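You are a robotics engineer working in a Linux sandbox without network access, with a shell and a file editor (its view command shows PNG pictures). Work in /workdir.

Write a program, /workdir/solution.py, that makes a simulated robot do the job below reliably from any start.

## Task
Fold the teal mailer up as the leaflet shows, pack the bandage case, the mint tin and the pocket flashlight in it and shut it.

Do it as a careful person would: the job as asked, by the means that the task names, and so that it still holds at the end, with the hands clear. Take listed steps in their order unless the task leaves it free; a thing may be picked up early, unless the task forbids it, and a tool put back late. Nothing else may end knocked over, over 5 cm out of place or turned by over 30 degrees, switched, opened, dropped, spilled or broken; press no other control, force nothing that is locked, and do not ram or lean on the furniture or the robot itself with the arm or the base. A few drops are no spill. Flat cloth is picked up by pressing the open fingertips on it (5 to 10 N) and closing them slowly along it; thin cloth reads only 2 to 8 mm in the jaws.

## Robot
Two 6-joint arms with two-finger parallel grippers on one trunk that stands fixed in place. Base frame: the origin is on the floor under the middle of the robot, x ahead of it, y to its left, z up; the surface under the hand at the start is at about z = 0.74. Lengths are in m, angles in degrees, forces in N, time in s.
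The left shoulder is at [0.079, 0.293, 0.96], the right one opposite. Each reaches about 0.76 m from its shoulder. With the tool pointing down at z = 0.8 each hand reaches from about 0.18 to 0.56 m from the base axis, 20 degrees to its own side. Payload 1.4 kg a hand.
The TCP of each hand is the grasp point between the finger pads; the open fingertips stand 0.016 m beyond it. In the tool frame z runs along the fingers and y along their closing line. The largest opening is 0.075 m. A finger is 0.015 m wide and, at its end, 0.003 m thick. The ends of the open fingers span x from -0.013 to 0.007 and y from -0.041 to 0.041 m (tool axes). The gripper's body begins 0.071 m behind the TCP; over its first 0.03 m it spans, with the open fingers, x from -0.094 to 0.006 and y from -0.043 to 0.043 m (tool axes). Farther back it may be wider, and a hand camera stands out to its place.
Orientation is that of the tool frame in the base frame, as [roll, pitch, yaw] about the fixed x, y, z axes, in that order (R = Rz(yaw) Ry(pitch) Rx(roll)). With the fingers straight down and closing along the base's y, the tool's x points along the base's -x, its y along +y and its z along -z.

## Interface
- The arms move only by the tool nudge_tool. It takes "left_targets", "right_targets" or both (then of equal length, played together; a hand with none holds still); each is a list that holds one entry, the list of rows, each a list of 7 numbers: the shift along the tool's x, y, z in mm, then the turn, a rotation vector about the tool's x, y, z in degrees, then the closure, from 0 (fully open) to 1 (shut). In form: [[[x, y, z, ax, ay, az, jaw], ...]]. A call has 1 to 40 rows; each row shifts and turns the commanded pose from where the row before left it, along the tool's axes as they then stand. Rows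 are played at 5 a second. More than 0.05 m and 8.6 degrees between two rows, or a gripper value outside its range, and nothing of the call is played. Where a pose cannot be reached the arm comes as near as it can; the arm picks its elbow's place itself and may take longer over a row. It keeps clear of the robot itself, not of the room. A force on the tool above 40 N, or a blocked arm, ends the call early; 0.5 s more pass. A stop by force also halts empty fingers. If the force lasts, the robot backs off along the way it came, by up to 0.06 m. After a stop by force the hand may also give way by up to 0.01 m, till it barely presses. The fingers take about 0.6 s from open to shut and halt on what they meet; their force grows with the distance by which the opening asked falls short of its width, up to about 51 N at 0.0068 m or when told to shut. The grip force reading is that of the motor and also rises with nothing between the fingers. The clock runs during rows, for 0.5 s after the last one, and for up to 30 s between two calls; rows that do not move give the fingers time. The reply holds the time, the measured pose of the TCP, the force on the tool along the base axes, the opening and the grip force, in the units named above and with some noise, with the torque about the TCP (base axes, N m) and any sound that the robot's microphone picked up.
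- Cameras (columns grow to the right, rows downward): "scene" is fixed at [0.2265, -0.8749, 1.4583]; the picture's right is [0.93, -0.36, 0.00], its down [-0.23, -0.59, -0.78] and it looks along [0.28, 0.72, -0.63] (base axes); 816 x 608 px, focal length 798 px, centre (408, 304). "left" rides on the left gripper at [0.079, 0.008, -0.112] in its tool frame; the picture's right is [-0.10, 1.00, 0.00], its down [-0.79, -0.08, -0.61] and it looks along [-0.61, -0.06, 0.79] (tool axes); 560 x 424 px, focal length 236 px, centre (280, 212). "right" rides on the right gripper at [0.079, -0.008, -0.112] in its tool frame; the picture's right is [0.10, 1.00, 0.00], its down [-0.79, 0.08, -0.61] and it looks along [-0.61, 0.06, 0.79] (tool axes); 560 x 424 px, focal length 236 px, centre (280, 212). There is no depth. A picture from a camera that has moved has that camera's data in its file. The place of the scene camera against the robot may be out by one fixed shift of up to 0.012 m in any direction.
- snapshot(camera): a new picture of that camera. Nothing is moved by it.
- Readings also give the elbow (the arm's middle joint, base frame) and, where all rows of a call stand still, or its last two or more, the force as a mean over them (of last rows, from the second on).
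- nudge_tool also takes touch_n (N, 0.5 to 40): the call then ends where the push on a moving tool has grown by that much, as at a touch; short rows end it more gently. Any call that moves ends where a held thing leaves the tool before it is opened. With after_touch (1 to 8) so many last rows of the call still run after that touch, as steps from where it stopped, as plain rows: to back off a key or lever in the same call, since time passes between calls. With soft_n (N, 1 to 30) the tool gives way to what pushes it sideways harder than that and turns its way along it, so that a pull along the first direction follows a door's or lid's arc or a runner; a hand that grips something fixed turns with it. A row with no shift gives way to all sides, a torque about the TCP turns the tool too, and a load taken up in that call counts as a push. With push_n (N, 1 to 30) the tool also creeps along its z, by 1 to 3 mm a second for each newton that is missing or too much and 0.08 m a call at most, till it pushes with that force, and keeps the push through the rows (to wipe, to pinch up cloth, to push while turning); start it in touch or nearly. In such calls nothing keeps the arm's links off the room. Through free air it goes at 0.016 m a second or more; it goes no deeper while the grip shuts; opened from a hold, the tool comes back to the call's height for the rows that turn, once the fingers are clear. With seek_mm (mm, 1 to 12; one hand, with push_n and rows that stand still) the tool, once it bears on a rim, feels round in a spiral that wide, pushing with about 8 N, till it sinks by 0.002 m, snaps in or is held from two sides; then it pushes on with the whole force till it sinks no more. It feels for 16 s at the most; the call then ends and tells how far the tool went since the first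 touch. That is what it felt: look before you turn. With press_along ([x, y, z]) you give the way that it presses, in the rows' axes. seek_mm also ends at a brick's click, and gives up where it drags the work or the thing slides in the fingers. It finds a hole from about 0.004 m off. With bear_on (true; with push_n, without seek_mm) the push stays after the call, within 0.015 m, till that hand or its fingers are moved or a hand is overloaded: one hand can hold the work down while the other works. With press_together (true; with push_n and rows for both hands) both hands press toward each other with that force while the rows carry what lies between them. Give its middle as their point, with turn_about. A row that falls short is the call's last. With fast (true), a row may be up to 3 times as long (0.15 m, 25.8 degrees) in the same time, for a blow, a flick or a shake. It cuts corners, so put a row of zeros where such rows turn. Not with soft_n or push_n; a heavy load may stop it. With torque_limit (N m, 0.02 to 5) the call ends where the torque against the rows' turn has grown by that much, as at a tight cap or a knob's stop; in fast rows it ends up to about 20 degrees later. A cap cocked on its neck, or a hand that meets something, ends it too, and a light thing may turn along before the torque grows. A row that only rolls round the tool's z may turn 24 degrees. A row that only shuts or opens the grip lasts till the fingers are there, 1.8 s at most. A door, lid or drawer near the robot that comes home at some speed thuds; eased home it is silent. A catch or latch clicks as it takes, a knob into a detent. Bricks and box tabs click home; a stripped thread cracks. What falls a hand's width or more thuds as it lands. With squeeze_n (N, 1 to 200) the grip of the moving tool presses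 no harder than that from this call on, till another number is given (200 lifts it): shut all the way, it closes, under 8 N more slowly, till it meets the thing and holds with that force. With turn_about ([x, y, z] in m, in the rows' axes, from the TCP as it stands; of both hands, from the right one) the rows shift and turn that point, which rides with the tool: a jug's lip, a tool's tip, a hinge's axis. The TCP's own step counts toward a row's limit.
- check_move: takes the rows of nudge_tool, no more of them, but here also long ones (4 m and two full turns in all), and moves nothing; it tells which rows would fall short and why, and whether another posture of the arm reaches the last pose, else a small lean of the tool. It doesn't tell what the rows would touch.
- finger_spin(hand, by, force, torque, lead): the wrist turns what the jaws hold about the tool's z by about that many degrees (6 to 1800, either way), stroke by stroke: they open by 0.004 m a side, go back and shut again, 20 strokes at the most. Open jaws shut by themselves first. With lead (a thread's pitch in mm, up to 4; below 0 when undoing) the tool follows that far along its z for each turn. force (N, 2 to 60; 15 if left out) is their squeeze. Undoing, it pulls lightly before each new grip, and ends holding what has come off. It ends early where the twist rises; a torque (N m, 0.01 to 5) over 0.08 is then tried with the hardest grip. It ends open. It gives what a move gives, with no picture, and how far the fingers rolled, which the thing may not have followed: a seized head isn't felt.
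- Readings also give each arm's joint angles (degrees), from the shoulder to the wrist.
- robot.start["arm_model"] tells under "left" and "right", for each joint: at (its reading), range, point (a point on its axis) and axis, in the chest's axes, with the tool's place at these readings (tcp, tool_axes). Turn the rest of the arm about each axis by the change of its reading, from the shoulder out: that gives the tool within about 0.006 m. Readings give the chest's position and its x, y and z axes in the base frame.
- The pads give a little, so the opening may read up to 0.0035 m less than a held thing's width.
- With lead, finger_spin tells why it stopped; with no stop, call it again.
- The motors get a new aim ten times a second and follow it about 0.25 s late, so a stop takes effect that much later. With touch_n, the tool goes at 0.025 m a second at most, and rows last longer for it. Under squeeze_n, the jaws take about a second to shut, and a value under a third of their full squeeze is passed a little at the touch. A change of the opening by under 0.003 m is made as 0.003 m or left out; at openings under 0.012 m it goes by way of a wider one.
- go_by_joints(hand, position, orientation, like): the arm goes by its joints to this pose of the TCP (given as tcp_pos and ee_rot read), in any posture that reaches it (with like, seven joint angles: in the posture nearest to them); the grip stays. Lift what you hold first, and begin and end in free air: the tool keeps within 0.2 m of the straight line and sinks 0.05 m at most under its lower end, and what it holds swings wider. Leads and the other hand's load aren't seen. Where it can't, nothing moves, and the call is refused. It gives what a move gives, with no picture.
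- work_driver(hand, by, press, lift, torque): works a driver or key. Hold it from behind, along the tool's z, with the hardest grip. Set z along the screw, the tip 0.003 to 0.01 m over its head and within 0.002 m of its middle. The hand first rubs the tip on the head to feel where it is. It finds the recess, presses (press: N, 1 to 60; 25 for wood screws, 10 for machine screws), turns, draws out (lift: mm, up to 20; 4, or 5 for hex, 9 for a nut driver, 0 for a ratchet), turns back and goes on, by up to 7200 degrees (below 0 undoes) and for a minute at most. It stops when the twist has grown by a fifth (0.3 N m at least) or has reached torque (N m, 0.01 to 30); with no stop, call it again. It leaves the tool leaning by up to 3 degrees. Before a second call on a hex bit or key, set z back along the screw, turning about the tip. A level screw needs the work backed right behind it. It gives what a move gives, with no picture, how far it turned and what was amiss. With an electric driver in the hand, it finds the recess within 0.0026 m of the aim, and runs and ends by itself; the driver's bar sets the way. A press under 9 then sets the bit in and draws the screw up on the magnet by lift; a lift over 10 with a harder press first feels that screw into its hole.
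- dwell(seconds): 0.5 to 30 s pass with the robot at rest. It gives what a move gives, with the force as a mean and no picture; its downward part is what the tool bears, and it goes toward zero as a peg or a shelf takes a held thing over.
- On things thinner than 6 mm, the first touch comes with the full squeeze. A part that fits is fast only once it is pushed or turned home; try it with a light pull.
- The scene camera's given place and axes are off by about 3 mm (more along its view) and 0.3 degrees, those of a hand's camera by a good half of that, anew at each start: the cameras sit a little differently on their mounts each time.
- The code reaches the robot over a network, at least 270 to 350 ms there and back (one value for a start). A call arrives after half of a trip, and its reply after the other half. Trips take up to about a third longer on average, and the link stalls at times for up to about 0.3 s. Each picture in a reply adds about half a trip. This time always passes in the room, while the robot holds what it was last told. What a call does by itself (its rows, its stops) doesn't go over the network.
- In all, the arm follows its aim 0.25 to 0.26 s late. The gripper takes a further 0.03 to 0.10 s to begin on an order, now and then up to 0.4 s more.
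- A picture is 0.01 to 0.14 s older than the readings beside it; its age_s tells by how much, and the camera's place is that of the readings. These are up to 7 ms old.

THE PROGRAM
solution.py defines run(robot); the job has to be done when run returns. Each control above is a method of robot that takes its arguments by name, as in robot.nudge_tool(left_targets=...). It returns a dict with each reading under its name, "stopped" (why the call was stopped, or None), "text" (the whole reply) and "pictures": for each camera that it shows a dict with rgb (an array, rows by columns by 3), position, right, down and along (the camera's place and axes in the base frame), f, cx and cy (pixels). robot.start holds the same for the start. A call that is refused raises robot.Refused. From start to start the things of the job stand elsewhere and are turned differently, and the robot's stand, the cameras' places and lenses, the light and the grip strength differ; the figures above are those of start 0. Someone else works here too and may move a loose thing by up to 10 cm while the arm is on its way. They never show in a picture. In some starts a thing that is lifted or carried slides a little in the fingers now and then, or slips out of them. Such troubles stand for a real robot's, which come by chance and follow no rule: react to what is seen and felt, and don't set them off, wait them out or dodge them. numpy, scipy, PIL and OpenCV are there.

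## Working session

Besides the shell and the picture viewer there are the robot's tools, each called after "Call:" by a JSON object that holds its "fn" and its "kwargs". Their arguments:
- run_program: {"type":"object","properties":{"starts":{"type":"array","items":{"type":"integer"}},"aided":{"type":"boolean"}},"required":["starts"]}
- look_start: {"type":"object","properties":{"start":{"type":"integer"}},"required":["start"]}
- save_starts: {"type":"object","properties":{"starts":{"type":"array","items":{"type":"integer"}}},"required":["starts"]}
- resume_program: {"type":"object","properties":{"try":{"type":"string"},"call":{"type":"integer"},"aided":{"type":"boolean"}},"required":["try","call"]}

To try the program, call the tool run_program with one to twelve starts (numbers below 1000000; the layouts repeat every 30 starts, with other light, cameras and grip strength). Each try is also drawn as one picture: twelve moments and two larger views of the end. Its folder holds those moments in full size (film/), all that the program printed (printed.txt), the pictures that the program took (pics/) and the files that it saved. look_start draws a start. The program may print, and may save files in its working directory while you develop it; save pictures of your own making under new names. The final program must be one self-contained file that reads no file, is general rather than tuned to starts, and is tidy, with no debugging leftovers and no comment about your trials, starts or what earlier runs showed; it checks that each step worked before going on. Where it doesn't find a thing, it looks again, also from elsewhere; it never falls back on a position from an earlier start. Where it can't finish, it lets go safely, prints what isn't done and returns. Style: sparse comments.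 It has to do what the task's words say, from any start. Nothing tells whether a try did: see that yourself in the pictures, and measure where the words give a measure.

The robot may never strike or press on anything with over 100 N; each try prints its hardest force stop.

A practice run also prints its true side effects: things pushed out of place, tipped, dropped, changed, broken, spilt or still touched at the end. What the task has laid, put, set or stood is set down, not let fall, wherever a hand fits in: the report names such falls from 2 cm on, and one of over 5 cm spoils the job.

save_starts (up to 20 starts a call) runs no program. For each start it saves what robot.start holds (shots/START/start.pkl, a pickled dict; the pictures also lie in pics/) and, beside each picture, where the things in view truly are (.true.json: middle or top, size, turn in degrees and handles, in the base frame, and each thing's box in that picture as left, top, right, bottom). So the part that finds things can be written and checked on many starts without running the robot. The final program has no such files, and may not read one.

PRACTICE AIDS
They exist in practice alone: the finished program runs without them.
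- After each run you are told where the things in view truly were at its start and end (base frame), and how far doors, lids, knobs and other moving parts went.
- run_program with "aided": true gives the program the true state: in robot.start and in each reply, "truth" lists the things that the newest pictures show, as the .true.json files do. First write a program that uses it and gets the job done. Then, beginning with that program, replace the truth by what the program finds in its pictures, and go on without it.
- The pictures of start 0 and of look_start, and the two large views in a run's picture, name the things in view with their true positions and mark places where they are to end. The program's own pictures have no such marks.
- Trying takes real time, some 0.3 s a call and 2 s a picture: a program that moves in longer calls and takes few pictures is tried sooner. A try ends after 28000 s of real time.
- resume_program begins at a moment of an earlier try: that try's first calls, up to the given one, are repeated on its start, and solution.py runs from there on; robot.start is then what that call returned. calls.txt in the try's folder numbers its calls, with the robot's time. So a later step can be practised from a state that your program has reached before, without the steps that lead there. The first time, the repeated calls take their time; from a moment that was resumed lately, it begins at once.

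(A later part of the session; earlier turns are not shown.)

```bash
cd /workdir; cat src/a_geo.py src/c_bot.py
```

```text
import re
import cv2
import numpy as np
from scipy.ndimage import map_coordinates
from scipy.optimize import least_squares
from scipy.spatial.transform import Rotation
HANDS=('left','right');SIDE={'left':-1,'right':1};OTHER={'left':'right','right':'left'}
TABLE=740.;CARD=2.5
def V(*a): return np.array(a,float)
UP=V(0,0,1);DOWN=np.diag([-1.,1,-1])
def norm(v): return np.linalg.norm(v)
def unit(v): return np.asarray(v,float)/norm(v)
def sind(a): return np.sin(np.radians(a))
def cosd(a): return np.cos(np.radians(a))
def ray(a): return V(cosd(a),sind(a))
def heading(v): return np.degrees(np.arctan2(v[1],v[0]))
def wrap(a,period=360): return (a+period/2)%period-period/2
def rv(v): return cv2.Rodrigues(np.radians(np.asarray(v,float)))[0]
def logR(R): return np.degrees(Rotation.from_matrix(R).as_rotvec())
def Rz(a): return rv([0,0,a])
def posed(points,pose):
    """Points of a thing on the table at pose (x, y, yaw), in the base frame."""
    return np.asarray(points,float)@Rz(pose[2]).T+V(pose[0],pose[1],TABLE)
def grid(*axes): return np.stack(np.meshgrid(*axes,indexing='ij'),-1).reshape(-1,len(axes))
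def border(polygon,step):
    """Points along a closed polygon and its direction at each."""
    points,tangents=[],[];polygon=np.asarray(polygon,float)
    for a,b in zip(polygon,np.roll(polygon,-1,0)):
        n=max(1,round(norm(b-a)/step));points+=[a+(b-a)*(i+.5)/n for i in range(n)];tangents+=[unit(b-a)]*n
    return np.array(points),np.array(tangents)
def rectangle(x,y,z=0): return np.array([(-x,-y,z),(x,-y,z),(x,y,z),(-x,y,z)],float)
class Chain:
    """Kinematics of one arm's six moving joints."""
    MOVING=[0,1,3,4,5,6]
    def __init__(s,model,chest):
        s.at=np.array(model['at'])[s.MOVING];s.range=np.array(model['range'])[s.MOVING]
        s.axes=np.array([unit(model['axis'][i]) for i in s.MOVING]);s.points=np.array(model['point'])[s.MOVING]*1000+chest
        s.p0=np.array(model['tcp'])*1000+chest;s.R0=Rotation.from_matrix(np.array(model['tool_axes']).T).as_matrix()
    def links(s,q):
        R,t,axes,points=np.eye(3),np.zeros(3),[],[]
        for axis,point,turn in zip(s.axes,s.points,q-s.at):
            axes.append(R@axis);points.append(R@point+t);Q=rv(axis*turn);t=t+R@(point-Q@point);R=R@Q
        return R@s.p0+t,R@s.R0,np.array(axes),np.array(points)
    def pose(s,q): return s.links(q)[:2]
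    def jacobian(s,q):
        p,R,axes,points=s.links(q)
        return p,R,np.vstack([np.cross(axes,p-points).T*np.pi/180,axes.T])
    def solve(s,p,R,q):
        """Joint angles near q for a tool pose, and the error that is left."""
        weight=V(1,1,1,3,3,3)
        for _ in range(40):
            p1,R1,J=s.jacobian(q);error=np.r_[p-p1,logR(R@R1.T)]*weight
            if np.abs(error).max()<.02: break
            J=J*weight[:,None];step=np.linalg.solve(J.T@J+.02*np.eye(6),J.T@error);q=q+step*min(1,20/np.abs(step).max())
        return q,norm(error)
    def nearest(s,p,R,q):
        """As solve, but off the joints' limits and a straight elbow, at the cost of the tool's tilt."""
        def error(q): p1,R1=s.pose(q);return np.r_[p-p1,logR(R@R1.T)/2]
        low,high=s.range[:,0]+V(2,2,26,2,2,2),s.range[:,1]-2;free=s.solve(p,R,q)[0]
        return free if ((low<free)&(free<high)).all() else least_squares(error,np.clip(q,low+.1,high-.1),bounds=(low,high),max_nfev=25).x
    def margin(s,q): return min((q-s.range[:,0]).min(),(s.range[:,1]-q).min())
def arc(x,y,r,a0,a1,n=5): return [tuple(V(x,y)+r*ray(a)) for a in np.linspace(a0,a1,n)]
def blank():
    """Each panel's parent, crease point, outward direction and outline. X is right, Y toward the lid."""
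    panels={'base':(None,None,None,[(-103.2,-61.5),(103.2,-61.5),(103.2,61.5),(-103.2,61.5)]),
       'front':('base',(0,-61.5),(0,-1),[(-99.8,-61.5),(-99.8,-132)]+arc(0,-132,10,180,0,7)+[(99.8,-132),(99.8,-61.5)]),
       'back':('base',(0,61.5),(0,1),[(-99.8,61.5),(99.8,61.5),(99.8,132.6),(-99.8,132.6)]),
       'lid':('back',(0,132.6),(0,1),[(-92.2,132.6),(92.2,132.6),(92.2,252),(-92.2,252)]),
       'tuck':('lid',(0,252),(0,1),[(-88,252),(88,252)]+arc(68,296,20,0,90)+arc(-68,296,20,90,180))}
    ear=[(99.8,64.5),(158,64.5),(158,115),(137,129),(99.8,129)]
    sides={'front ear':('front',[(x,-y) for x,y in np.roll(ear,-1,0)[::-1]]),'back ear':('back',ear),
        'outer':('base',[(103.2,-61.5),(174.3,-61.5),(174.3,61.5),(103.2,61.5)]),
        'top':('outer',[(174.3,-61.5),(181.1,-61.5),(181.1,61.5),(174.3,61.5)]),
        'inner':('top',[(181.1,-58.5),(251,-56),(251,56),(181.1,58.5)]),
        'wing':('lid',[(92.2,135.6),(102.2,136.6),(119.2,144.6),(138.2,162.6),(154.2,185.6),(155.2,222.6),(92.2,243.6)])}
    for hand,side in SIDE.items():
        for name,(parent,outline) in sides.items():
            parent=f'{hand} {parent}' if parent in sides else parent
            panels[f'{hand} {name}']=(parent,(side*outline[0][0],0),(side,0),[(side*x,y) for x,y in outline][::side])
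    return {name:(*panel[:3],np.array(panel[3])) for name,panel in panels.items()}
PANELS=blank();CREASES=list(PANELS)[1:]
EDGES={name:border(panel[3],6) for name,panel in PANELS.items()}
def frames(angles):
    """Turn and shift that take each panel from the flat blank to its folded place."""
    out={'base':(np.eye(3),np.zeros(3))}
    for name in CREASES:
        parent,crease,outward,_=PANELS[name];R,t=out[parent]
        Q=rv(V(outward[1],-outward[0],0)*angles[name]);c=V(*crease,CARD/2);out[name]=R@Q,t+R@(c-Q@c)
    return out
def fold(names,flat,angles):
    out=np.empty_like(flat)
    for name,(R,t) in frames(angles).items(): mine=names==name;out[mine]=flat[mine]@R.T+t
    return out
def card_points(angles,step=24):
    """Points spread over the card and round its panels."""
    out=[]
    for name,(R,t) in frames(angles).items():
        outline=PANELS[name][3];middle=outline.mean(0)
        P=np.vstack([middle+(border(outline,step/k)[0]-middle)*k for k in(.9,.5)])
        out.append(np.c_[P,np.full(len(P),CARD/2)]@R.T+t)
    return np.vstack(out)
STIFFNESS=np.radians([80,80,80,10,10,10.])*1000
FRICTION=V(.28,.65,.55,.35,.42,.38)
SIZES={'left':6,'right':6,'box':3,'scene':6,'left mount':3,'right mount':3,**dict.fromkeys(CREASES,1)}
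AT={name:np.arange(end-size,end) for (name,size),end in zip(SIZES.items(),np.cumsum(list(SIZES.values())))}
CAMERAS=('scene',*HANDS)
class Trouble(Exception):
    """A step didn't go as planned."""
class Goal:
    """True pose of the TCP, jaw closure, the force to put on the work and the tool point that puts it."""
    def __init__(s,p,R,jaw,F=(0,0,0),point=(0,0,16)): s.p=V(*p);s.R=R;s.jaw=jaw;s.F=V(*F);s.point=V(*point)
    def tip(s): return s.p+s.R@s.point
    def toward(s,other,u):
        R=s.R@rv(logR(s.R.T@other.R)*u);point=s.point+(other.point-s.point)*u
        return Goal(s.tip()+(other.tip()-s.tip())*u-R@point,R,s.jaw+(other.jaw-s.jaw)*u,s.F+(other.F-s.F)*u,point)
    def but(s,shift=(0,0,0),jaw=None,F=None): return Goal(s.p+shift,s.R,s.jaw if jaw is None else jaw,s.F if F is None else F,s.point)
    def slack(s): return s.but(F=(0,0,0))
def aim(tip,along,plate,jaw=1,finger=None,F=(0,0,0),depth=16):
    """Goal with the fingers along one direction and their plates toward another; finger picks one of the two tips."""
    z=unit(along);x=unit(z*(plate@z)-plate);R=np.stack([x,np.cross(z,x),z],1)
    point=V(0,0 if finger is None else np.sign(finger@R[:,1])*(1-jaw)*37.5,depth)
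    return Goal(tip-R@point,R,jaw,F,point)
class Command:
    """What an arm was last told: pose, joint angles, the way friction acts, a correction, and the goal behind it."""
    def __init__(s,pose,q,drag,trim,goal): s.pose,s.q,s.drag,s.trim,s.goal=pose,q,drag,trim,goal
class Bot:
    """Moves the soft arms to true poses, and tracks joint errors, cameras, box and creases in one Kalman filter."""
    def __init__(s,robot):
        s.robot=robot;s.last=robot.start;s.clicks=0;s.leaflet=None;s.held={};s.cmd={}
        s.white={name:white_level(picture) for name,picture in robot.start['pictures'].items()}
        s.chain={h:Chain(robot.start['arm_model'][h],V(*s.last['chest position'])*1000) for h in HANDS}
        s.x=np.zeros(sum(SIZES.values()));s.P=np.eye(len(s.x))*.1;s.doubt('scene',(8,8,8,0,0,0))
        for h in HANDS: s.doubt(h,(1,1.5,2,2.5,1.5,2));s.doubt(h+' mount',1.5);s.resync(h,1-s.opening(h)/75)
    def call(s,control,**arguments):
        try: reply=getattr(s.robot,control)(**arguments)
        except s.robot.Refused as error: raise Trouble(str(error)) from error
        if 'left_tcp_pos' in reply: s.last=reply
        s.clicks+=str(reply.get('heard','')).count('click')
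        return reply
    def reading(s,h): return V(*s.last[h+'_tcp_pos'])*1000,Rotation.from_euler('xyz',s.last[h+'_ee_rot'],degrees=True).as_matrix()
    def joints(s,h): return s.chain[h].solve(*s.reading(h),V(*s.last[h+'_joint angles'])[Chain.MOVING])[0]
    def true(s,h): return s.chain[h].pose(s.joints(h)+s.x[AT[h]])
    def force(s,h): return V(*s.last.get(h+'_mean force',s.last[h+'_contact_force']))
    def opening(s,h): return s.last[h+'_opening']*1000
    def goal(s,h): return s.cmd[h].goal
    def lag(s,h): p,R=s.true(h);return s.goal(h).tip()-p-R@s.goal(h).point
    def box(s): return s.x[AT['box']]
    def off(s,target): return V(*(s.box()-target)[:2],wrap(s.box()[2]-target[2]))
    def angle(s,crease): return s.x[AT[crease][0]]
    def angles(s): return dict(zip(CREASES,s.x[-len(CREASES):]))
    def tip_in_box(s,h): return (s.goal(h).tip()-s.lag(h)-posed((0,0,0),s.box()))@Rz(s.box()[2])
    def resync(s,h,jaw): s.cmd[h]=Command(s.reading(h),s.joints(h),np.zeros(6),np.zeros(6),Goal(*s.true(h),jaw))
    def doubt(s,name,sigma,value=None):
        i=AT[name]
        if value is not None: s.x[i]=value;s.P[i,:]=0;s.P[:,i]=0
        s.P[i,i]+=np.square(sigma)
    def at(s,h,point,along=(0,0,-1),plate=(0,1,0),jaw=1,finger=None,F=(0,0,0),depth=16):
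        """Goal in the box's frame, written for the right hand and mirrored for the left."""
        M=Rz(s.box()[2])*V(SIDE[h],1,1)
        return aim(posed((0,0,0),s.box())+M@point,M@along,M@plate,jaw,None if finger is None else M@finger,M@F,depth)
    def margin(s,h,goal):
        """Degrees that the joints have to spare at a goal; below zero where it is out of reach."""
        chain=s.chain[h];q,error=chain.solve(goal.p,goal.R,V(-heading(goal.p-chain.points[0]),25,85,65,90,0))
        return min(chain.margin(q),q[2]-28)-10*error
    def command(s,h,before,goal):
        """Aim beyond the goal by what the joints give under its force and their friction."""
        chain,offset=s.chain[h],s.x[AT[h]];q=chain.nearest(goal.p,goal.R,before.q+offset)-offset
        drag=np.clip(before.drag+(q-before.q)/.25,-1,1);trim=before.trim*np.exp(-np.abs(q-before.q).max()/15)
        J=chain.jacobian(q+offset)[2];torque=np.degrees(J[:3].T@goal.F)+J[3:].T@np.cross(goal.R@goal.point,goal.F)
        told=q+torque/STIFFNESS+drag*FRICTION+trim
        s.log_limit(h,told,goal)
        return Command(chain.pose(np.clip(told,chain.range[:,0]+1,chain.range[:,1]-1)),q,drag,trim,goal)
    def plan(s,ways,step,turn):
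        """One command per row and hand, the hands keeping pace from goal to goal."""
        plans={h:[s.cmd[h]] for h in ways}
        for i in range(max(map(len,ways.values()))):
            legs={h:(plans[h][-1].goal,way[min(i,len(way)-1)]) for h,way in ways.items()}
            n=max(max(norm(b.p-a.p)/step,norm(logR(a.R.T@b.R))/turn,norm(b.F-a.F)/4,abs(b.jaw-a.jaw)*3,1) for a,b in legs.values());n=int(np.ceil(n-1e-6))
            for k in range(n):
                new={h:s.command(h,plans[h][-1],a.toward(b,(k+1)/n)) for h,(a,b) in legs.items()};old={h:plans[h][-1].pose for h in ways}
                shifts={h:(c.pose[0]-old[h][0],logR(old[h][1].T@c.pose[1])) for h,c in new.items()}
                m=int(max(max(norm(d)/48,norm(w)/8.4) for d,w in shifts.values()))+1
                for h,c in new.items():
                    for u in np.arange(1,m+1)/m: plans[h].append(Command((old[h][0]+shifts[h][0]*u,old[h][1]@rv(shifts[h][1]*u)),c.q,c.drag,c.trim,c.goal))
        return plans
    def move(s,ways,step=30,turn=7,hold=0,carrying=False,**options):
        """Take the hands through their goals. Card that leaves the fingers ends the move only when carrying."""
        plans={h:plan+plan[-1:]*hold for h,plan in s.plan(ways,step,turn).items()}
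        def row(a,b):
            (p0,R0),(p1,R1)=a.pose,b.pose
            return np.r_[R0.T@(p1-p0),logR(R0.T@R1),np.clip(b.goal.jaw,0,1)].round(5).tolist()
        for first in range(0,max(map(len,plans.values()))-1,40):
            parts={h:plan[first:first+41] for h,plan in plans.items()}
            reply=s.call('nudge_tool',**{h+'_targets':[list(map(row,part,part[1:]))] for h,part in parts.items()},**options)
            short={h:str(v) for h in ways for k,v in reply.items() if k.startswith(h+' hand out of reach')};stop=reply['stopped'] or ''
            last=min(map(int,re.findall(r'row (\d+)',' '.join([stop,*short.values()]))),default=40)
            idle={h:[s.goal(h)] for h in HANDS if stop and h not in ways}
            for h,part in parts.items():
                s.cmd[h]=part[min(last,len(part)-1)];s.doubt(h,.05+.25*np.minimum(np.abs(s.cmd[h].q-part[0].q)/10,1))
            for h in HANDS if stop else short: s.resync(h,s.goal(h).jaw)
            if not stop and not short: continue
            misses=re.findall(r'short by ([\d.]+) m and ([\d.]+)',' '.join(short.values()))
            if stop and(carrying or 'held thing left' not in stop): raise Trouble(stop)
            if any(float(m)>.015 or float(a)>15 for m,a in misses): raise Trouble('a pose is out of reach')
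            rest={h:[c.goal for c in plan[first+last+1:] or plan[-1:]*bool(stop)] for h,plan in plans.items()}
            return s.move({**rest,**idle},step,turn,carrying=carrying,**options) if all(rest.values()) else None
    def settle(s,h,tolerance=1.,tries=2):
        for _ in range(tries):
            if norm(s.lag(h))<=tolerance: return
            c=s.cmd[h];error=c.q-s.joints(h);c.trim=c.trim+np.clip(error,-1,1)*.7;c.drag=np.clip(c.drag+error/1.2,-1,1)
            s.move({h:[c.goal]})
    def view(s,name):
        view=View(name,s.call('snapshot',camera=name)['pictures'][name],s.white[name])
        if name in HANDS:
            view.q=s.joints(name);p,R=s.chain[name].pose(view.q);view.p0=R.T@(view.p0-p);view.R0=R.T@view.R0
        view.R,view.p=s.camera(view,s.x);return view
    def camera(s,view,x):
        error=x[AT[view.name]]
        if view.name=='scene': return rv(error[3:])@view.R0,view.p0+error[:3]
        p,R=s.chain[view.name].pose(view.q+error);return R@view.R0,p+R@(view.p0+x[AT[view.name+' mount']])
    def from_box(s,view,x):
        R,p=s.camera(view,x);B=Rz(x[AT['box']][2]);return B.T@R,B.T@(p-posed((0,0,0),x[AT['box']]))
    def match(s,view,x,radius):
        """Distances in pixels from the expected silhouette to the edges seen, and how they change with the state."""
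        def angles(x): return dict(zip(CREASES,x[-len(CREASES):]))
        names,flat,pixels,normals=outline(view,s.from_box(view,x),angles(x));offsets,found=find_edges(view,pixels,normals,radius)
        names,flat,normals,pixels=names[found],flat[found],normals[found],(pixels+offsets[:,None]*normals)[found];X=fold(names,flat,angles(x))
        def errors(y,X): return ((view.project(X,s.from_box(view,y))[0]-pixels)*normals).sum(1)
        error=errors(x,X);J=np.zeros((len(error),len(x)))
        for name in('box',view.name,view.name+' mount',*CREASES):
            for i in AT.get(name,()):
                y=x.copy();y[i]+=.02;J[:,i]=(errors(y,fold(names,flat,angles(y)) if name in CREASES else X)-error)/.02
        return error,J
    def refine(s,views,radii=(16,10,6,4,3,3)):
        x=s.x.copy();prior=np.linalg.inv(s.P)
        for radius in radii:
            error,J=map(np.concatenate,zip(*(s.match(view,x,radius) for view in views)));dx=0*x
            for scale in(radius/2,radius/4,radius/5):
                weight=1/(1+((error+J@dx)/scale)**2)**2/max(1.2,radius/2.5)**2
                H=J.T@(J*weight[:,None])+prior;dx=-np.linalg.solve(H,J.T@(weight*error)+prior@(x-s.x))
            x+=dx
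        s.x,s.P=x,np.linalg.inv(H)
        for view in views: view.R,view.p=s.camera(view,x)
    def card_evidence(s,view):
        """Evidence for card at half size, without the leaflet's teal drawings."""
        evidence=cv2.resize(view.evidence('card')[1:-1,1:-1],(round(view.w/2),round(view.h/2)),interpolation=cv2.INTER_AREA)
        if s.leaflet is not None:
            pixels,depth=view.project(posed(on_leaflet(np.linspace(20,420,9),np.linspace(0,300,7)),s.leaflet))
            if (depth>60).sum()>2: cv2.fillConvexPoly(evidence,cv2.convexHull(np.int32(pixels[depth>60]/2)),0)
        return evidence
    def stray(s,views):
        """Share of the teal in the views that lies off the expected card."""
        seen=off=0
        for view in views:
            teal=s.card_evidence(view)>.7;mask=silhouette(view,s.from_box(view,s.x),s.angles(),.5)[0]
            seen+=teal.sum();off+=(teal&(cv2.dilate(mask,np.ones((5,5),np.uint8))==0)).sum()
        return off/(seen+200)
    def scan(s,views,crease):
        """Try all angles of a crease, and take another than the expected one where the views speak for it."""
        seen=[(view,s.from_box(view,s.x),s.card_evidence(view)) for view in views];now=s.angle(crease)
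        def score(a): return sum((silhouette(view,pose,{**s.angles(),crease:a},.5)[0]*e).sum()/200 for view,pose,e in seen)
        best=max(np.arange(-40 if 'ear' in crease or crease=='lid' else 0,125,5),key=lambda a:score(a)-abs(a-now)/60)
        if abs(best-now)>8 and score(best)-score(now)>.4: s.log('  scan',crease,now,best,score(best)-score(now));s.doubt(crease,5,best)
    def search(s,views):
        s.doubt('box',(8,8,3),seek(views,'card',weighted(card_points(s.angles(),40)),s.box(),(120,120,30),(12,12,5),pull=.0005)[0])
    def look(s,*cameras,creases=()):
        """Update the filter from new pictures. Where they don't fit it, search for the box and the named creases."""
        views=[s.view(name) for name in cameras];before=s.x.copy(),s.P.copy();s.refine(views);stray=s.stray(views)
        if stray>.012:
            first=s.x,s.P;s.x,s.P=before;s.search(views)
            for crease in creases: s.scan(views,crease)
            s.refine(views);s.log('  searched',stray,s.stray(views),s.box())
            if s.stray(views)>.7*stray: s.x,s.P=first
        for view in views: view.R,view.p=s.camera(view,s.x)
        known=s.angles()
        for crease in creases: s.scan(views,crease)
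        if known!=s.angles(): s.refine(views)
        s.show(views)
        return views
```

```bash
cd /workdir; cat src/d_fold.py
```

```text
CLOSING_POSE=V(405,20,-90);WING_POSE={'left':V(422,10,-86),'right':V(418,0,-102)}
def lean(forward=0,inward=0):
    """Direction of the fingers, tipped toward the lid and toward the box's middle."""
    return unit([-np.tan(np.radians(inward)),np.tan(np.radians(forward)),-1])
def turned(a): return V(-sind(a),cosd(a),0)
def swung(a): return V(-sind(a),cosd(a))
HINGE=V(61.5,72.3)
def lid_corner(a): return HINGE+119.4*swung(a)
def on_tuck(lid,tuck,off=0): return lid_corner(lid)+44*swung(lid+tuck)+(CARD/2+off)*swung(lid+tuck-90)
class Flap:
    """A flat panel as one finger raises it, in the plane square to its crease."""
    def __init__(s,bot,h,name,crease,outward,length,plate,skew,stiffness):
        s.bot,s.h,s.name,s.length,s.plate,s.skew,s.stiffness=bot,h,name,length,plate,V(*skew),stiffness
        s.crease,s.outward=V(*crease,0),V(*outward,0)
    def at(s,r,z,F=(0,0),tilt=.22,jaw=0,swing=0):
        return s.bot.at(s.h,s.crease+s.outward*r+UP*z,s.skew-UP-s.outward*tilt,turned(s.plate+swing),jaw,s.outward,s.outward*F[0]+UP*F[1])
    def finger(s):
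        d=s.bot.tip_in_box(s.h)*V(SIDE[s.h],1,1)-s.crease;d=V(d@s.outward,d[2]);return norm(d),heading(d)
class Folder(Bot):
    """The folds. Each is written for the right hand, in the box's frame."""
    def park(s,*hands):
        ways={}
        for h in hands or HANDS:
            rest=Goal((330,s.box()[1]-230*SIDE[h],TABLE+180),Rz(20*SIDE[h])@DOWN,1);now=s.goal(h).slack()
            ways[h]=[now.but(UP*max(0,TABLE+130-now.p[2])),rest.but(jaw=now.jaw),rest]
        s.move(ways,step=45)
        for h in ways:
            if norm(s.lag(h))>12: s.log('ADRIFT',h,s.lag(h));s.resync(h,1)
    def back_off(s,h):
        """Take the load off, let go and back away along the fingers."""
        now=Goal(*s.true(h),s.goal(h).jaw);free=now.but(jaw=max(0,1-(s.opening(h)+40)/75));s.held.pop(h,None)
        s.move({h:[now,free,free,free,free]+[free.but(70*unit(2*UP-now.R[:,2]))]*bool(now.p[2]<TABLE+200)},step=15,squeeze_n=40)
    def hold(s,h,x,y,force,plate=20,forward=5,inward=25):
        def over(z,F=0): return s.at(h,(x,y,CARD+z),lean(forward,inward),turned(plate),F=-F*UP)
        s.held[h]=over(0,force);s.move({h:[over(88),over(10),over(0),s.held[h]]})
    def release(s,h,up=90):
        now=s.goal(h).slack();s.held.pop(h,None);return [now,now.but(UP*up)]
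    def work(s,h,way,**options):
        """One hand works while the other, pressing the card down, takes up half of its sideways push."""
        if OTHER[h] not in s.held: return s.move({h:way},**options)
        held=s.held[OTHER[h]];working,holding=[],[]
        for goal in way:
            F=goal.F*V(1,1,0);line=unit((held.tip()-goal.tip())*V(1,1,0))
            if F@line>.75*norm(F)>0: F=F+.7*(line*(F@F)/(F@line)-F)
            working.append(goal.but(F=F+goal.F*UP));holding.append(held.but(F=held.F*UP-F/2))
        s.move({h:working,OTHER[h]:holding},**options)
    def follow(s,h,way,gain=.15,tolerance=7,**options):
        """Along a way on which the card resists, making up for the lag as it shows."""
        extra=np.zeros(3)
        for i in range(0,len(way),2):
            part=way[i:i+2]
            for _ in range(3):
                s.work(h,[goal.but(F=goal.F+extra) for goal in part],hold=1,**options);lag=s.lag(h);part=part[-1:]
                s.log('  follow',s.tip_in_box(h),lag@Rz(s.box()[2]),s.opening(h),s.ang())
                extra=extra*.8+gain*lag;extra*=min(1,4/(norm(extra)+1e-9))
                if norm(lag)<tolerance: break
            if norm(lag)>22: raise Trouble('the card is stuck')
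    def lift(s,flap,top=65,thrust=(6,6,4.5,2.7,2.7,2.7),rock=0):
        """Press a finger pad against the panel's edge and take it up by friction."""
        h,L,P=flap.h,flap.length,flap.at;push=thrust[0]
        def on_edge(a): return P(*(ray(a)*(L-2)-V(0,1)),ray(a+90)*(flap.stiffness+.5)*min(a/12,1)-ray(a)*np.interp(a,(0,15,30,50,65,80),thrust),.22-rock*max(0,a-10)/70)
        for _ in range(3):
            s.move({h:[P(L+8,80),P(L+8,12)]},step=45);s.glance(h);s.move({h:[P(L+7,5)]});s.settle(h,2.5)
            s.work(h,[P(L+7,0),P(L+7,0,(0,-5)),P(L+7,0,(0,-5)),P(L,0,(-push,-5))],step=4,hold=2);r,a=flap.finger();s.log('  push',V(r-L,a),s.ang())
            if r>L-14:
                s.work(h,[P(L,0,(-push,-2))]+[on_edge(a) for a in(0,2,4,6,9,12,16,21,27,34,42,50,58,top)],step=50,hold=1);r,a=flap.finger();s.log('  lift',V(r-L,a),s.ang())
            clear=ray(max(a,0)*.45)*L+V(10,12);s.work(h,[s.goal(h).slack(),P(*clear),P(clear[0],85)]);s.doubt('box',(3,3,1.5));s.doubt(flap.name,6,max(0,.5*(a-12)))
            s.glance(h,flap.name)
            if s.angle(flap.name)>11: return
        raise Trouble(f'the {flap.name} could not be lifted')
    def sweep(s,flap,rest,flat,press,swing=0,seconds=1):
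        """Reach under a raised panel and lay it over flat, so that it springs back to upright."""
        h,L,P,k=flap.h,flap.length,flap.at,flap.stiffness;r=L-19;angles=[a for a in(80,94,108,126,144,162) if a<flat-10];rest=min(rest,55);depth=min(19,L*sind(rest)-3)
        def under(u,load=1):
            a=rest+(66-rest)*u;F=ray(a+90)*1.15*min(1,.3+4*u)-ray(a)*(1.25-u)
            return P(*(ray(a)*(L-3)-ray(66)*(depth+(16-depth)*u*u)),F*k*load,.45,.45)
        def over(a,f=1): return P(*(ray(a)*r+V(0,(a-90)/45*CARD)),ray(a+90)*f*k*(1.1+a/250),.45-max(0,a-90)/300,.45,swing*np.clip((a-90)/45,0,1))
        def outside(z,gap=8): return P(L*cosd(rest)+gap,z,tilt=.45,jaw=.45)
        s.move({h:[outside(110,20),outside(L*sind(rest)+8,12)]},step=45);s.glance(h);s.move({h:[outside(max(4,L*sind(rest)-17))]})
        s.work(h,[under(0,0),under(0)]+[under(u) for u in np.arange(1,11)/10],step=15,hold=1);s.log('  under',V(*flap.finger()),s.lag(h),s.ang())
        down=over(flat).but(F=unit(over(flat).F)*press).but((over(flat).tip()-P(0,0).tip())*press/200)
        s.work(h,[over(a) for a in angles]+[down],step=15);s.call('dwell',seconds=seconds);s.log('  flat',V(*flap.finger()),s.ang())
        s.work(h,[over(a,(a-90)/120) for a in(162,144,126,108)]+[P(0,r,tilt=.45,jaw=.45),P(20,L+25,tilt=.45,jaw=.45)],step=25);s.doubt('box',(3,3,1.5))
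    def pry(s,h):
        """One fingertip holds the base down; the other, in the notch, squeezes the front wall's edge and turns it up."""
        def P(wall,tilt,gap,F=0,share=1,out=(0,0),jaw=None):
            edge=V(-61.5,CARD/2)+V(-cosd(wall),sind(wall))*61.8-V(sind(wall),cosd(wall))*CARD/2+out
            goal=s.at(h,(0,*edge),(0,-sind(wall+tilt),-cosd(wall+tilt)),(-1,0,0),1-gap/75,(0,-1,0))
            return Goal(goal.p,goal.R,jaw or goal.jaw,-F*UP,goal.point*V(1,2*share-1,1))
        def near(*out,F=0): return P(0,-6,75,F,out=out)
        top=max([21]+[a for a in range(24,43,3) if s.margin(h,P(a,-2,60))>2])
        s.move({h:[near(-4,90),near(-4,14)]},step=45);s.glance(h);s.move({h:[near(-6,7)]});s.settle(h,1.5,3)
        s.move({h:[near(-6,1),near(-4,0,F=3),near(-2,0,F=8)]},step=4,hold=1)
        def rocked(u,gap): return P(0,8*u-6,gap,8+8*min(1,2*u),max(0,1-u))
        for u in np.arange(.4,1.3,.12):
            s.move({h:[rocked(0,s.opening(h))]*2+[rocked(0,68)]*3+[rocked(u,68)]*3+[rocked(u,54)]},hold=4,squeeze_n=9);gap=s.opening(h)+1;s.log('  pry',u,gap,s.tip_in_box(h),s.ang())
            if gap>58: break
        else: raise Trouble('missed the edge of the front wall')
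        s.move({h:[P(a,-2,gap,16,-.25,jaw=.5) for a in np.linspace(max(2,8*u-3),top,12)]},hold=1);s.call('dwell',seconds=12);s.log('  pried',top,s.opening(h),s.lag(h),s.ang())
        if s.opening(h)<42: raise Trouble('the front wall slipped')
        free=P(top,-2,gap,4,0).but(jaw=0);s.move({h:[free,free,free.slack(),free.slack().but(UP*30),P(10,0,75,out=(0,70))]},squeeze_n=50)
        s.doubt('front',2,.58*(top-12));s.doubt('box',(6,3,1.5));s.park(h);s.look(*CAMERAS,creases=['front'])
    def fold_front(s):
        h='left' if s.box()[1]>15 else 'right'
        if s.angle('front')<5: s.pry(h)
        s.check('pried');s.hold(OTHER[h],5,37,17,plate=55,inward=36,forward=-8)
        s.sweep(Flap(s,h,'front',(42,-61.5),(0,-1),70.5,90,(-.3,0,0),3.5),s.angle('front'),165,25,25,20);s.move({OTHER[h]:s.release(OTHER[h])});s.doubt('front',5,90)
        for h in HANDS: s.doubt(h+' front ear',8,-40)
    def fold_back_ear(s,h):
        flap=Flap(s,h,h+' back ear',(99.8,92),(1,0),58.2,0,(0,.15,0),1.2);s.hold(OTHER[h],45,35,15)
        if s.angle(h+' back ear')<12: s.lift(flap)
        s.sweep(flap,s.angle(h+' back ear'),180,6);s.move({OTHER[h]:s.release(OTHER[h])});s.doubt(h+' back ear',5,92)
    def fold_front_ear(s,h):
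        """Pinch the standing ear and roll the wrist until it lies against the front wall."""
        ear=h+' front ear';s.hold(OTHER[h],45,10,12,inward=28)
        def P(b,v=50,jaw=1,wall=None):
            a=wall or min(s.angle('front'),88 if b>0 else 99);up,inward=V(0,-cosd(a),sind(a)),V(0,sind(a),cosd(a))
            def along(b): return V(cosd(b),0,0)+inward*sind(b)
            return s.at(h,V(99.8,-61.5,CARD/2)+up*v+along(b)*37,-up,along(max(b,10)),jaw)
        s.move({h:[P(s.angle(ear),130,.2),P(s.angle(ear),90,.2)]},step=45);s.glance(h,ear);b=s.angle(ear);first=max(b,8)
        s.move({h:[P(b,85,.2),P(b,52,.2),P((b+first-8)/2,50,.6),P(first,50,.7),P(first)]},hold=2,squeeze_n=200);s.log('  pinched',s.opening(h),s.ang())
        s.move({h:[P(b) for b in np.arange(176,first,-8)[::-1]]},turn=8.2);s.call('dwell',seconds=15);s.log('  swept',s.opening(h),s.ang())
        s.move({h:[P(b) for b in range(160,95,-8)]+[P(95,wall=93),P(95,wall=93),P(95,wall=89),P(93,50,.7,89),P(92,110,.7,89)]},turn=8.2)
        s.move({OTHER[h]:s.release(OTHER[h])});s.doubt(ear,5,90);s.doubt('front',3);s.doubt('box',(3,3,1.5))
    def curl_side(s,h):
        """Lift the side strip by its end, with a thrust that bends the last crease and spares the top one."""
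        s.hold(OTHER[h],10,5,15);s.lift(Flap(s,h,h+' inner',(177,5),(1,0),74,0,(0,.2,0),1.9),71,(7,10,11,9,6,4.5),.4)
        s.move({OTHER[h]:s.release(OTHER[h])});s.doubt(h+' top',1.5);s.doubt(h+' outer',3)
    def on_ear(s,h,wall,lag,ear,jaw=1,out=0,F=(0,0,0)):
        """The fingers on both faces of a back ear, with the tool's tilt lag degrees behind the back wall's."""
        v=V(0,cosd(wall),sind(wall));u=V(cosd(ear),0,0)+V(0,-sind(wall),cosd(wall))*sind(ear);d=u*cosd(lag)+v*sind(lag)
        return s.at(h,V(99.8,61.5,CARD/2)+v*np.interp(lag,(0,50),(34,37))+u*np.interp(lag,(0,50),(27,35))+d*out,-d,v,jaw,F=F)
    def take_ear(s,h,lag):
        def P(jaw,out=0,lag=lag): return s.on_ear(h,s.angle('back'),lag,s.angle(h+' back ear'),jaw,out)
        near=P(.42,38,lag-4).but(UP*24);s.move({h:[near.but(UP*50),near]},step=40);s.glance(h)
        s.move({h:[P(.42,35),P(.42)]});s.settle(h);s.move({h:[P(1)]},hold=3,squeeze_n=200);s.log('  pinch',s.lag(h),s.opening(h),s.ang())
        if not 1<s.opening(h)<4.5: raise Trouble('missed the ear')
    def leave_ear(s,h):
        now=s.goal(h).slack();s.held.pop(h,None)
        s.move({h:[now,now.but(jaw=.55),now.but(jaw=.55),now.but(UP*12-20*now.R[:,2],.55),now.but(UP*45-30*now.R[:,2],.55)]});s.doubt(h+' back ear',2)
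    def swing_back(s,h,lag,top,ear):
        walls,ears=np.linspace(s.angle('back'),top,7),np.interp(range(7),(0,3),(s.angle(h+' back ear'),ear))
        s.move({h:[s.on_ear(h,wall,lag,e,F=-3*UP) for wall,e in zip(walls,ears)]},hold=1,turn=5,carrying=True);s.log('  swung',s.lag(h),s.ang())
        s.x[AT['box'][:2]]-=s.lag(h)[:2];s.doubt('box',(3,3,2));s.doubt('back',3,top);s.doubt(h+' back ear',3,ear)
    def slide(s,target,grips):
        """Slide the box to a pose by what the hands hold; grips gives their goals at the box's present pose."""
        start,shift,ways=s.box(),-s.off(target),[]
        for u in np.linspace(0,1,5): s.x[AT['box']]=start+shift*u;ways.append(grips())
        s.move({h:[goals[h] for goals in ways] for h in ways[0]},step=20,turn=4,hold=1);s.doubt('box',(5,5,3))
    def raise_back(s):
        """The hands take turns at the back ears; the left one ends holding the wall upright."""
        if s.angle('back')<38: s.take_ear('left',-7);s.swing_back('left',-7,50,76);s.take_ear('right',45);s.leave_ear('left')
        else: s.take_ear('right',45)
        s.swing_back('right',45,92,s.angle('right back ear'));s.take_ear('left',50)
        s.slide(CLOSING_POSE,lambda:{h:s.on_ear(h,s.angle('back'),lag,s.angle(h+' back ear'),F=-2*UP) for h,lag in zip(HANDS,(50,45))});s.leave_ear('right')
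        s.hold_back(85)
    def turn_ear_in(s,h):
        """Let go of the ear and nudge it inward: one that stands out over the side strip would keep that down."""
        loose=s.goal(h).but(jaw=.8);s.move({h:[loose,loose,loose.slack()]+[s.on_ear(h,89,50,ear,.8) for ear in(112,112,94)]});s.log('  ear',s.lag(h),s.ang())
        s.leave_ear(h);s.doubt(h+' back ear',2,94)
    def hold_back(s,wall):
        s.held['left']=s.on_ear('left',wall,50,s.angle('left back ear'),F=-9*UP);s.move({'left':[s.held['left']]},hold=1);s.doubt('back',2,wall+1)
    def roll_way(s,h):
        """One finger raises the side strip and leads its end over the ears and down inside; the other backs the wall."""
        a0,bend0=s.angle(h+' outer'),s.angle(h+' top')+s.angle(h+' inner')
        def P(p,tilt,gap,F=(0,0)): return s.at(h,(p[0],18,p[1]),(-sind(tilt)*cosd(40),sind(40),-cosd(tilt)*cosd(40)),(0,1,0),1-gap/75,(-1,0,0),(F[0],0,F[1]))
        def between(p,q,F): return P(p,-heading(q-p),norm(q-p),F)
        def face(a,bend,r): return V(103.2,CARD/2)+76*ray(a)+r*ray(a+bend)-3*ray(a+bend+90)
        bent=max(60,bend0+5);edge,low=face(a0,bend0,74),face(a0,bent,23);rise=[]
        come=[P((200,150),20,10),P(edge+(25,60),35,8),P(edge+(22,10),45,8),P((max(edge[0],low[0])+10,low[1]),45,8)]
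        for u in np.linspace(0,1,9):
            a,bend=a0+(90-a0)*u,bent+(66-bent)*u;p,F=face(a,bend,23+29*u*u),ray(a+bend+75)*2
            rise.append(P(p,45,8+55*min(1,1.4*u),F) if u<1 else between(p,V(105,60),F))
        inside=((178,52,57,4),(195,51,48,6),(210,49,40,7),(225,47,33,8),(240,46,29,8),(255,45,26,7))
        return come,rise,[between(V(99,73+3*(a<200))+ray(a)*r-ray(a+90)*3,V(104.5,z),(-3,-F)) for a,r,z,F in inside]
    def roll_side(s,h):
        s.move({h:[s.goal(h).but(UP*50)]+s.roll_way(h)[0][:2]},step=40);s.glance(h);come,rise,inside=s.roll_way(h)
        s.move({h:come[2:]},step=20)
        s.follow(h,rise,step=12,tolerance=12)
        s.follow(h,inside,step=12,squeeze_n=6);s.log('  in',s.lag(h),s.opening(h),s.ang())
    def seat(s,h):
        """Pinch the rolled wall, ease the grip so that the tabs stay over their slots, and press with the palm."""
        def P(gap,F=0): return s.at(h,(100,-36,79+2*(F==0)),lean(40),(0,1,0),1-gap/75,F=-F*UP,depth=-71)
        s.clicks=0;s.move({h:[P(0).but(UP*11)]},hold=3,squeeze_n=9)
        for F in(14,19,24):
            s.move({h:[P(0,F)]},hold=3);s.log('  pinched',F,s.tip_in_box(h),s.tab(h))
            if s.opening(h)<10: break
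        if not 6<s.opening(h)<13: raise Trouble('the side is not rolled in')
        for gap in(9.5,9.8,9.2,10.1,9.5,8.6,9.8,9.2,10.1,9.5):
            s.move({h:[P(13)]},hold=1,squeeze_n=25);s.move({h:[P(gap)]},hold=2);s.log('  gap',gap,s.tab(h))
            s.move({h:[P(gap,25)]},hold=6)
            if s.clicks<2: s.call('dwell',seconds=5)
            s.log('  press',s.tab(h));s.move({h:[P(14,26)]},hold=8);s.log('  open',s.tab(h))
            if s.clicks>=2: break
        else: raise Trouble('the tabs did not click')
        s.held[h]=P(0,11);s.move({h:[s.held[h]]},squeeze_n=25);s.doubt('front',1.5,89)
        for crease in('outer','top','inner','front ear','back ear'): s.doubt(f'{h} {crease}',1,90)
    def leave_wall(s,h):
        now=s.goal(h).slack();s.held.pop(h,None);free=now.but(jaw=.55)
        return [now,now,free,free,free.but(Rz(s.box()[2])@V(0,-.15,1)*(TABLE+125-free.p[2]))]
    def close_side(s,h):
        for _ in range(3):
            try:
                s.roll_side(h)
                if h=='right': s.hold_back(90)
                s.check('rolled');return s.seat(h)
            except Trouble as trouble: s.log('TROUBLE',str(trouble)[:50],s.ang());s.back_off(h)
            if h=='right': s.hold_back(85)
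            for crease,rest in(('outer',42),('top',8),('inner',68)): s.doubt(f'{h} {crease}',10,rest)
            s.park(h);s.glance(h,h+' outer',h+' inner')
        raise Trouble(f'the {h} side would not close')
    def close_sides(s):
        s.raise_back();s.check('raised');s.close_side('right');s.turn_ear_in('left');s.check('right');s.close_side('left')
        s.move({h:[s.goal(h).but(jaw=.55)]*2+[goal.but(jaw=.55) for goal in s.leave_wall(h)[2:]] for h in HANDS})
        s.doubt('back',1,89.5);s.doubt('front',1,89.5);s.doubt('box',(4,4,2))
    def on_wall(s,h,jaw=1,up=0,F=(0,0,0)): return s.at(h,(100,-27,56+up),lean(42),(0,1,0),jaw,F=F)
    def take_wall(s,h):
        s.move({h:[s.on_wall(h,.5,110),s.on_wall(h,.5,60)]},step=45);s.glance(h)
        s.move({h:[s.on_wall(h,.5,35),s.on_wall(h,.5)]});s.settle(h,2.5);s.move({h:[s.on_wall(h)]},hold=2,squeeze_n=40);s.log('  wall',s.opening(h),s.lag(h),s.ang())
        if not 5<s.opening(h)<16: raise Trouble('missed the side wall')
    def carry(s,h,target):
        """Slide the box by the wall that the hand holds."""
        start=s.box();shift=-s.off(target);pull=V(*shift[:2],0)@Rz(start[2]);pull*=V(SIDE[h],1,1)*2/(norm(pull)+5);way=[]
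        for u in np.linspace(0,1,5): s.x[AT['box']]=start+shift*u;way.append(s.on_wall(h,F=pull*(u<1)))
        s.move({h:way},step=20,turn=4,hold=1);s.doubt('box',(6,6,3));s.look('scene',h)
        s.held[h]=s.on_wall(h,F=-10*UP);s.move({h:[s.held[h]]})
    def lid_angle(s): return s.angle('lid')+s.angle('back')-90
    def wing_way(s,h):
        """A level hand pushes the wing round and pinches it flat against the lid."""
        Y=61.5-53*sind(s.lid_angle())
        def P(x,y,gap,F=(0,0),z=125): return s.at(h,(x,y,z),(-cosd(20),0,-sind(20)),UP,1-gap/75,(0,-1,0),(*F,0))
        def behind(b):
            normal,load,ahead=ray(90-b),min(1,b/15),max(0,cosd(b));p=V(92.2,Y-9*load*ahead)+45*ray(-b)+normal*(1.3+3*ahead)
            return P(*p,np.interp(b,(0,60),(12,55)) if b<110 else Y+np.interp(b,(110,140),(8,1.3))-p[1],-normal*V(3,3*(b<100))*load)
        come=[P(180,Y+22,12,z=180),P(155,Y+22,12),P(137,Y+16,12),behind(0)]
        leave=[behind(150),behind(135),P(72,Y-45,56),P(150,Y-45,56),P(175,Y-45,56,z=190)]
        return come,[behind(b) for b in range(15,166,15)]+[P(48,Y-3.7,0)],leave
    def fold_wing(s,h):
        g=OTHER[h];s.take_wall(g);s.carry(g,WING_POSE[h])
        s.move({h:[s.goal(h).but(UP*30),s.wing_way(h)[0][0]]},step=45);s.glance(h);come,push,leave=s.wing_way(h)
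        s.move({h:come[1:]});s.follow(h,push[:8],step=15)
        s.work(h,push[8:],hold=3,step=15,squeeze_n=30);s.log('  flat',s.opening(h),s.ang());s.work(h,leave);s.doubt(h+' wing',4,92);s.doubt('lid',4)
        s.park(h);s.move({g:s.leave_wall(g)})
    def crease_tuck(s,h):
        """Pinch the tuck and swing it forward; then the upper finger pushes it on, toward the lid's crease."""
        def P(lid,tuck,jaw=1,out=0,tilt=None,load=0,finger=None):
            along=swung(lid+tuck if tilt is None else tilt);tip=lid_corner(lid)+44*swung(lid+tuck)+out*along
            return s.at(h,(35,*tip),(0,*-along),(-1,0,0),jaw,finger,V(0,1.2,-4.4)*load)
        def near(out): return P(s.lid_angle(),s.angle('tuck'),.3,out,max(30,s.lid_angle()+s.angle('tuck')))
        s.move({h:[s.goal(h).but(UP*40),near(50).but(Rz(s.box()[2])@V(130*SIDE[h],-60,0)),near(50)]},step=45);s.glance(h,'lid','tuck')
        s.move({h:[near(25),near(0)]});s.settle(h,2.5)
        lid,tuck=s.lid_angle(),s.angle('tuck');bend=max(0,30-lid-tuck);start=V(lid+.2*bend,tuck+.8*bend)
        s.move({h:[P(*start,.75),P(*start)]},hold=3,squeeze_n=200);s.log('  pinch',s.opening(h),s.ang())
        if not 1<s.opening(h)<4.5: raise Trouble('missed the tuck')
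        s.move({h:[P(*a,load=min(.7,i/4)) for i,a in enumerate(np.linspace(start,(4,82),7))]},hold=1,turn=6);s.log('  swung',s.lag(h),s.opening(h),s.ang())
        def push(tuck,load=1,jaw=.45,out=0): return P(4,tuck,jaw,out,84,load,UP)
        s.move({h:[push(82,.9,.85),push(84,1,.7),push(90)]},hold=1);s.log('  open',s.lag(h),s.ang())
        s.follow(h,[push(tuck) for tuck in(97,104,110,116)],step=12)
        s.move({h:[push(105,.6),push(80,.2),push(50,0),push(50,0,out=50)]},step=15);s.doubt('tuck',6,58);s.doubt('lid',5,0);s.doubt('box',(4,4,2))
    def on_lid(s,h,p,tilt,gap,F=(0,0),finger=-1): return s.at(h,(10,*p),lean(tilt),(-1,0,0),1-gap/75,(0,finger,0),(0,*F))
    def take_lid(s,h):
        """One finger bends the tuck under and brings the lid forward; the other closes lightly on the lid."""
        def P(lid,tuck,gap=75,load=0,off=0):
            p=on_tuck(lid,tuck,off);F=np.linalg.solve([(-z,y) for y,z in(p-lid_corner(lid),p-HINGE)],(200,170))
            return s.on_lid(h,p,np.interp(p[1],(150,205),(14,30)),gap,F*load)
        def above(off): return P(s.lid_angle(),s.angle('tuck'),off=off)
        s.move({h:[above(45).but(Rz(s.box()[2])@V(150*SIDE[h],-40,0)),above(45)]},step=45);s.glance(h,'lid','tuck')
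        lid,tuck=s.lid_angle(),s.angle('tuck');s.move({h:[above(45),above(8)]})
        s.follow(h,[P(lid+(26-lid)*u*u,tuck+(112-tuck)*u,np.interp(u,(.7,1),(75,54)),u**.7) for u in np.arange(1,7)/6],step=12,tolerance=5)
        s.move({h:[P(26,112,44,.6).but(jaw=1)]},hold=5,squeeze_n=4);s.log('  lid',s.tip_in_box(h),s.opening(h),s.ang());s.doubt('tuck',5,60)
        if not 28<s.opening(h)<53: raise Trouble('missed the lid')
    def shut_lid(s,h):
        """Swing the lid down, let the tuck out against the inside of the front wall, and press the lid home."""
        s.take_lid(h);far=on_tuck(26,112)+(s.opening(h)+44)/2*ray(14)-HINGE
        def P(lid,tilt,gap,F,up=0): return s.on_lid(h,HINGE+norm(far)*ray(heading(far)+lid-26)+V(0,up),tilt,gap,F,1)
        for lid in(36,46,54,59,63,67,71):
            s.move({h:[P(lid,lid-12,s.opening(h),(.5,-2.5)).but(jaw=1)]},turn=5,carrying=True);s.log('  down',s.lag(h),s.opening(h),s.ang())
            if heading(s.tip_in_box(h)[1:]-HINGE)-heading(far)+26>65.5: break
        gap=s.opening(h);s.move({h:[P(67,tilt,gap+more,(0,-3)) for tilt,more in((44,4),(32,8),(16,14))]},turn=5,squeeze_n=20);s.log('  out',s.tip_in_box(h),s.lag(h),s.opening(h),s.ang())
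        s.move({h:[P(lid,14,75,(0,-F)) for lid,F in((70,4),(80,6),(90,8),(90,12))]},step=6,hold=4);s.log('  home',s.tip_in_box(h),s.force(h),s.ang())
        s.move({h:[P(90,14,75,(0,0),up) for up in(0,80)]});s.doubt('lid',2,90);s.doubt('tuck',1,90);s.doubt('box',(5,5,3))
    def glance(s,h,*creases):
        before=s.box();s.look('scene',h,creases=creases)
        if s.held and norm((s.box()-before)*V(1,1,2))>30: raise Trouble('the box has moved')
```

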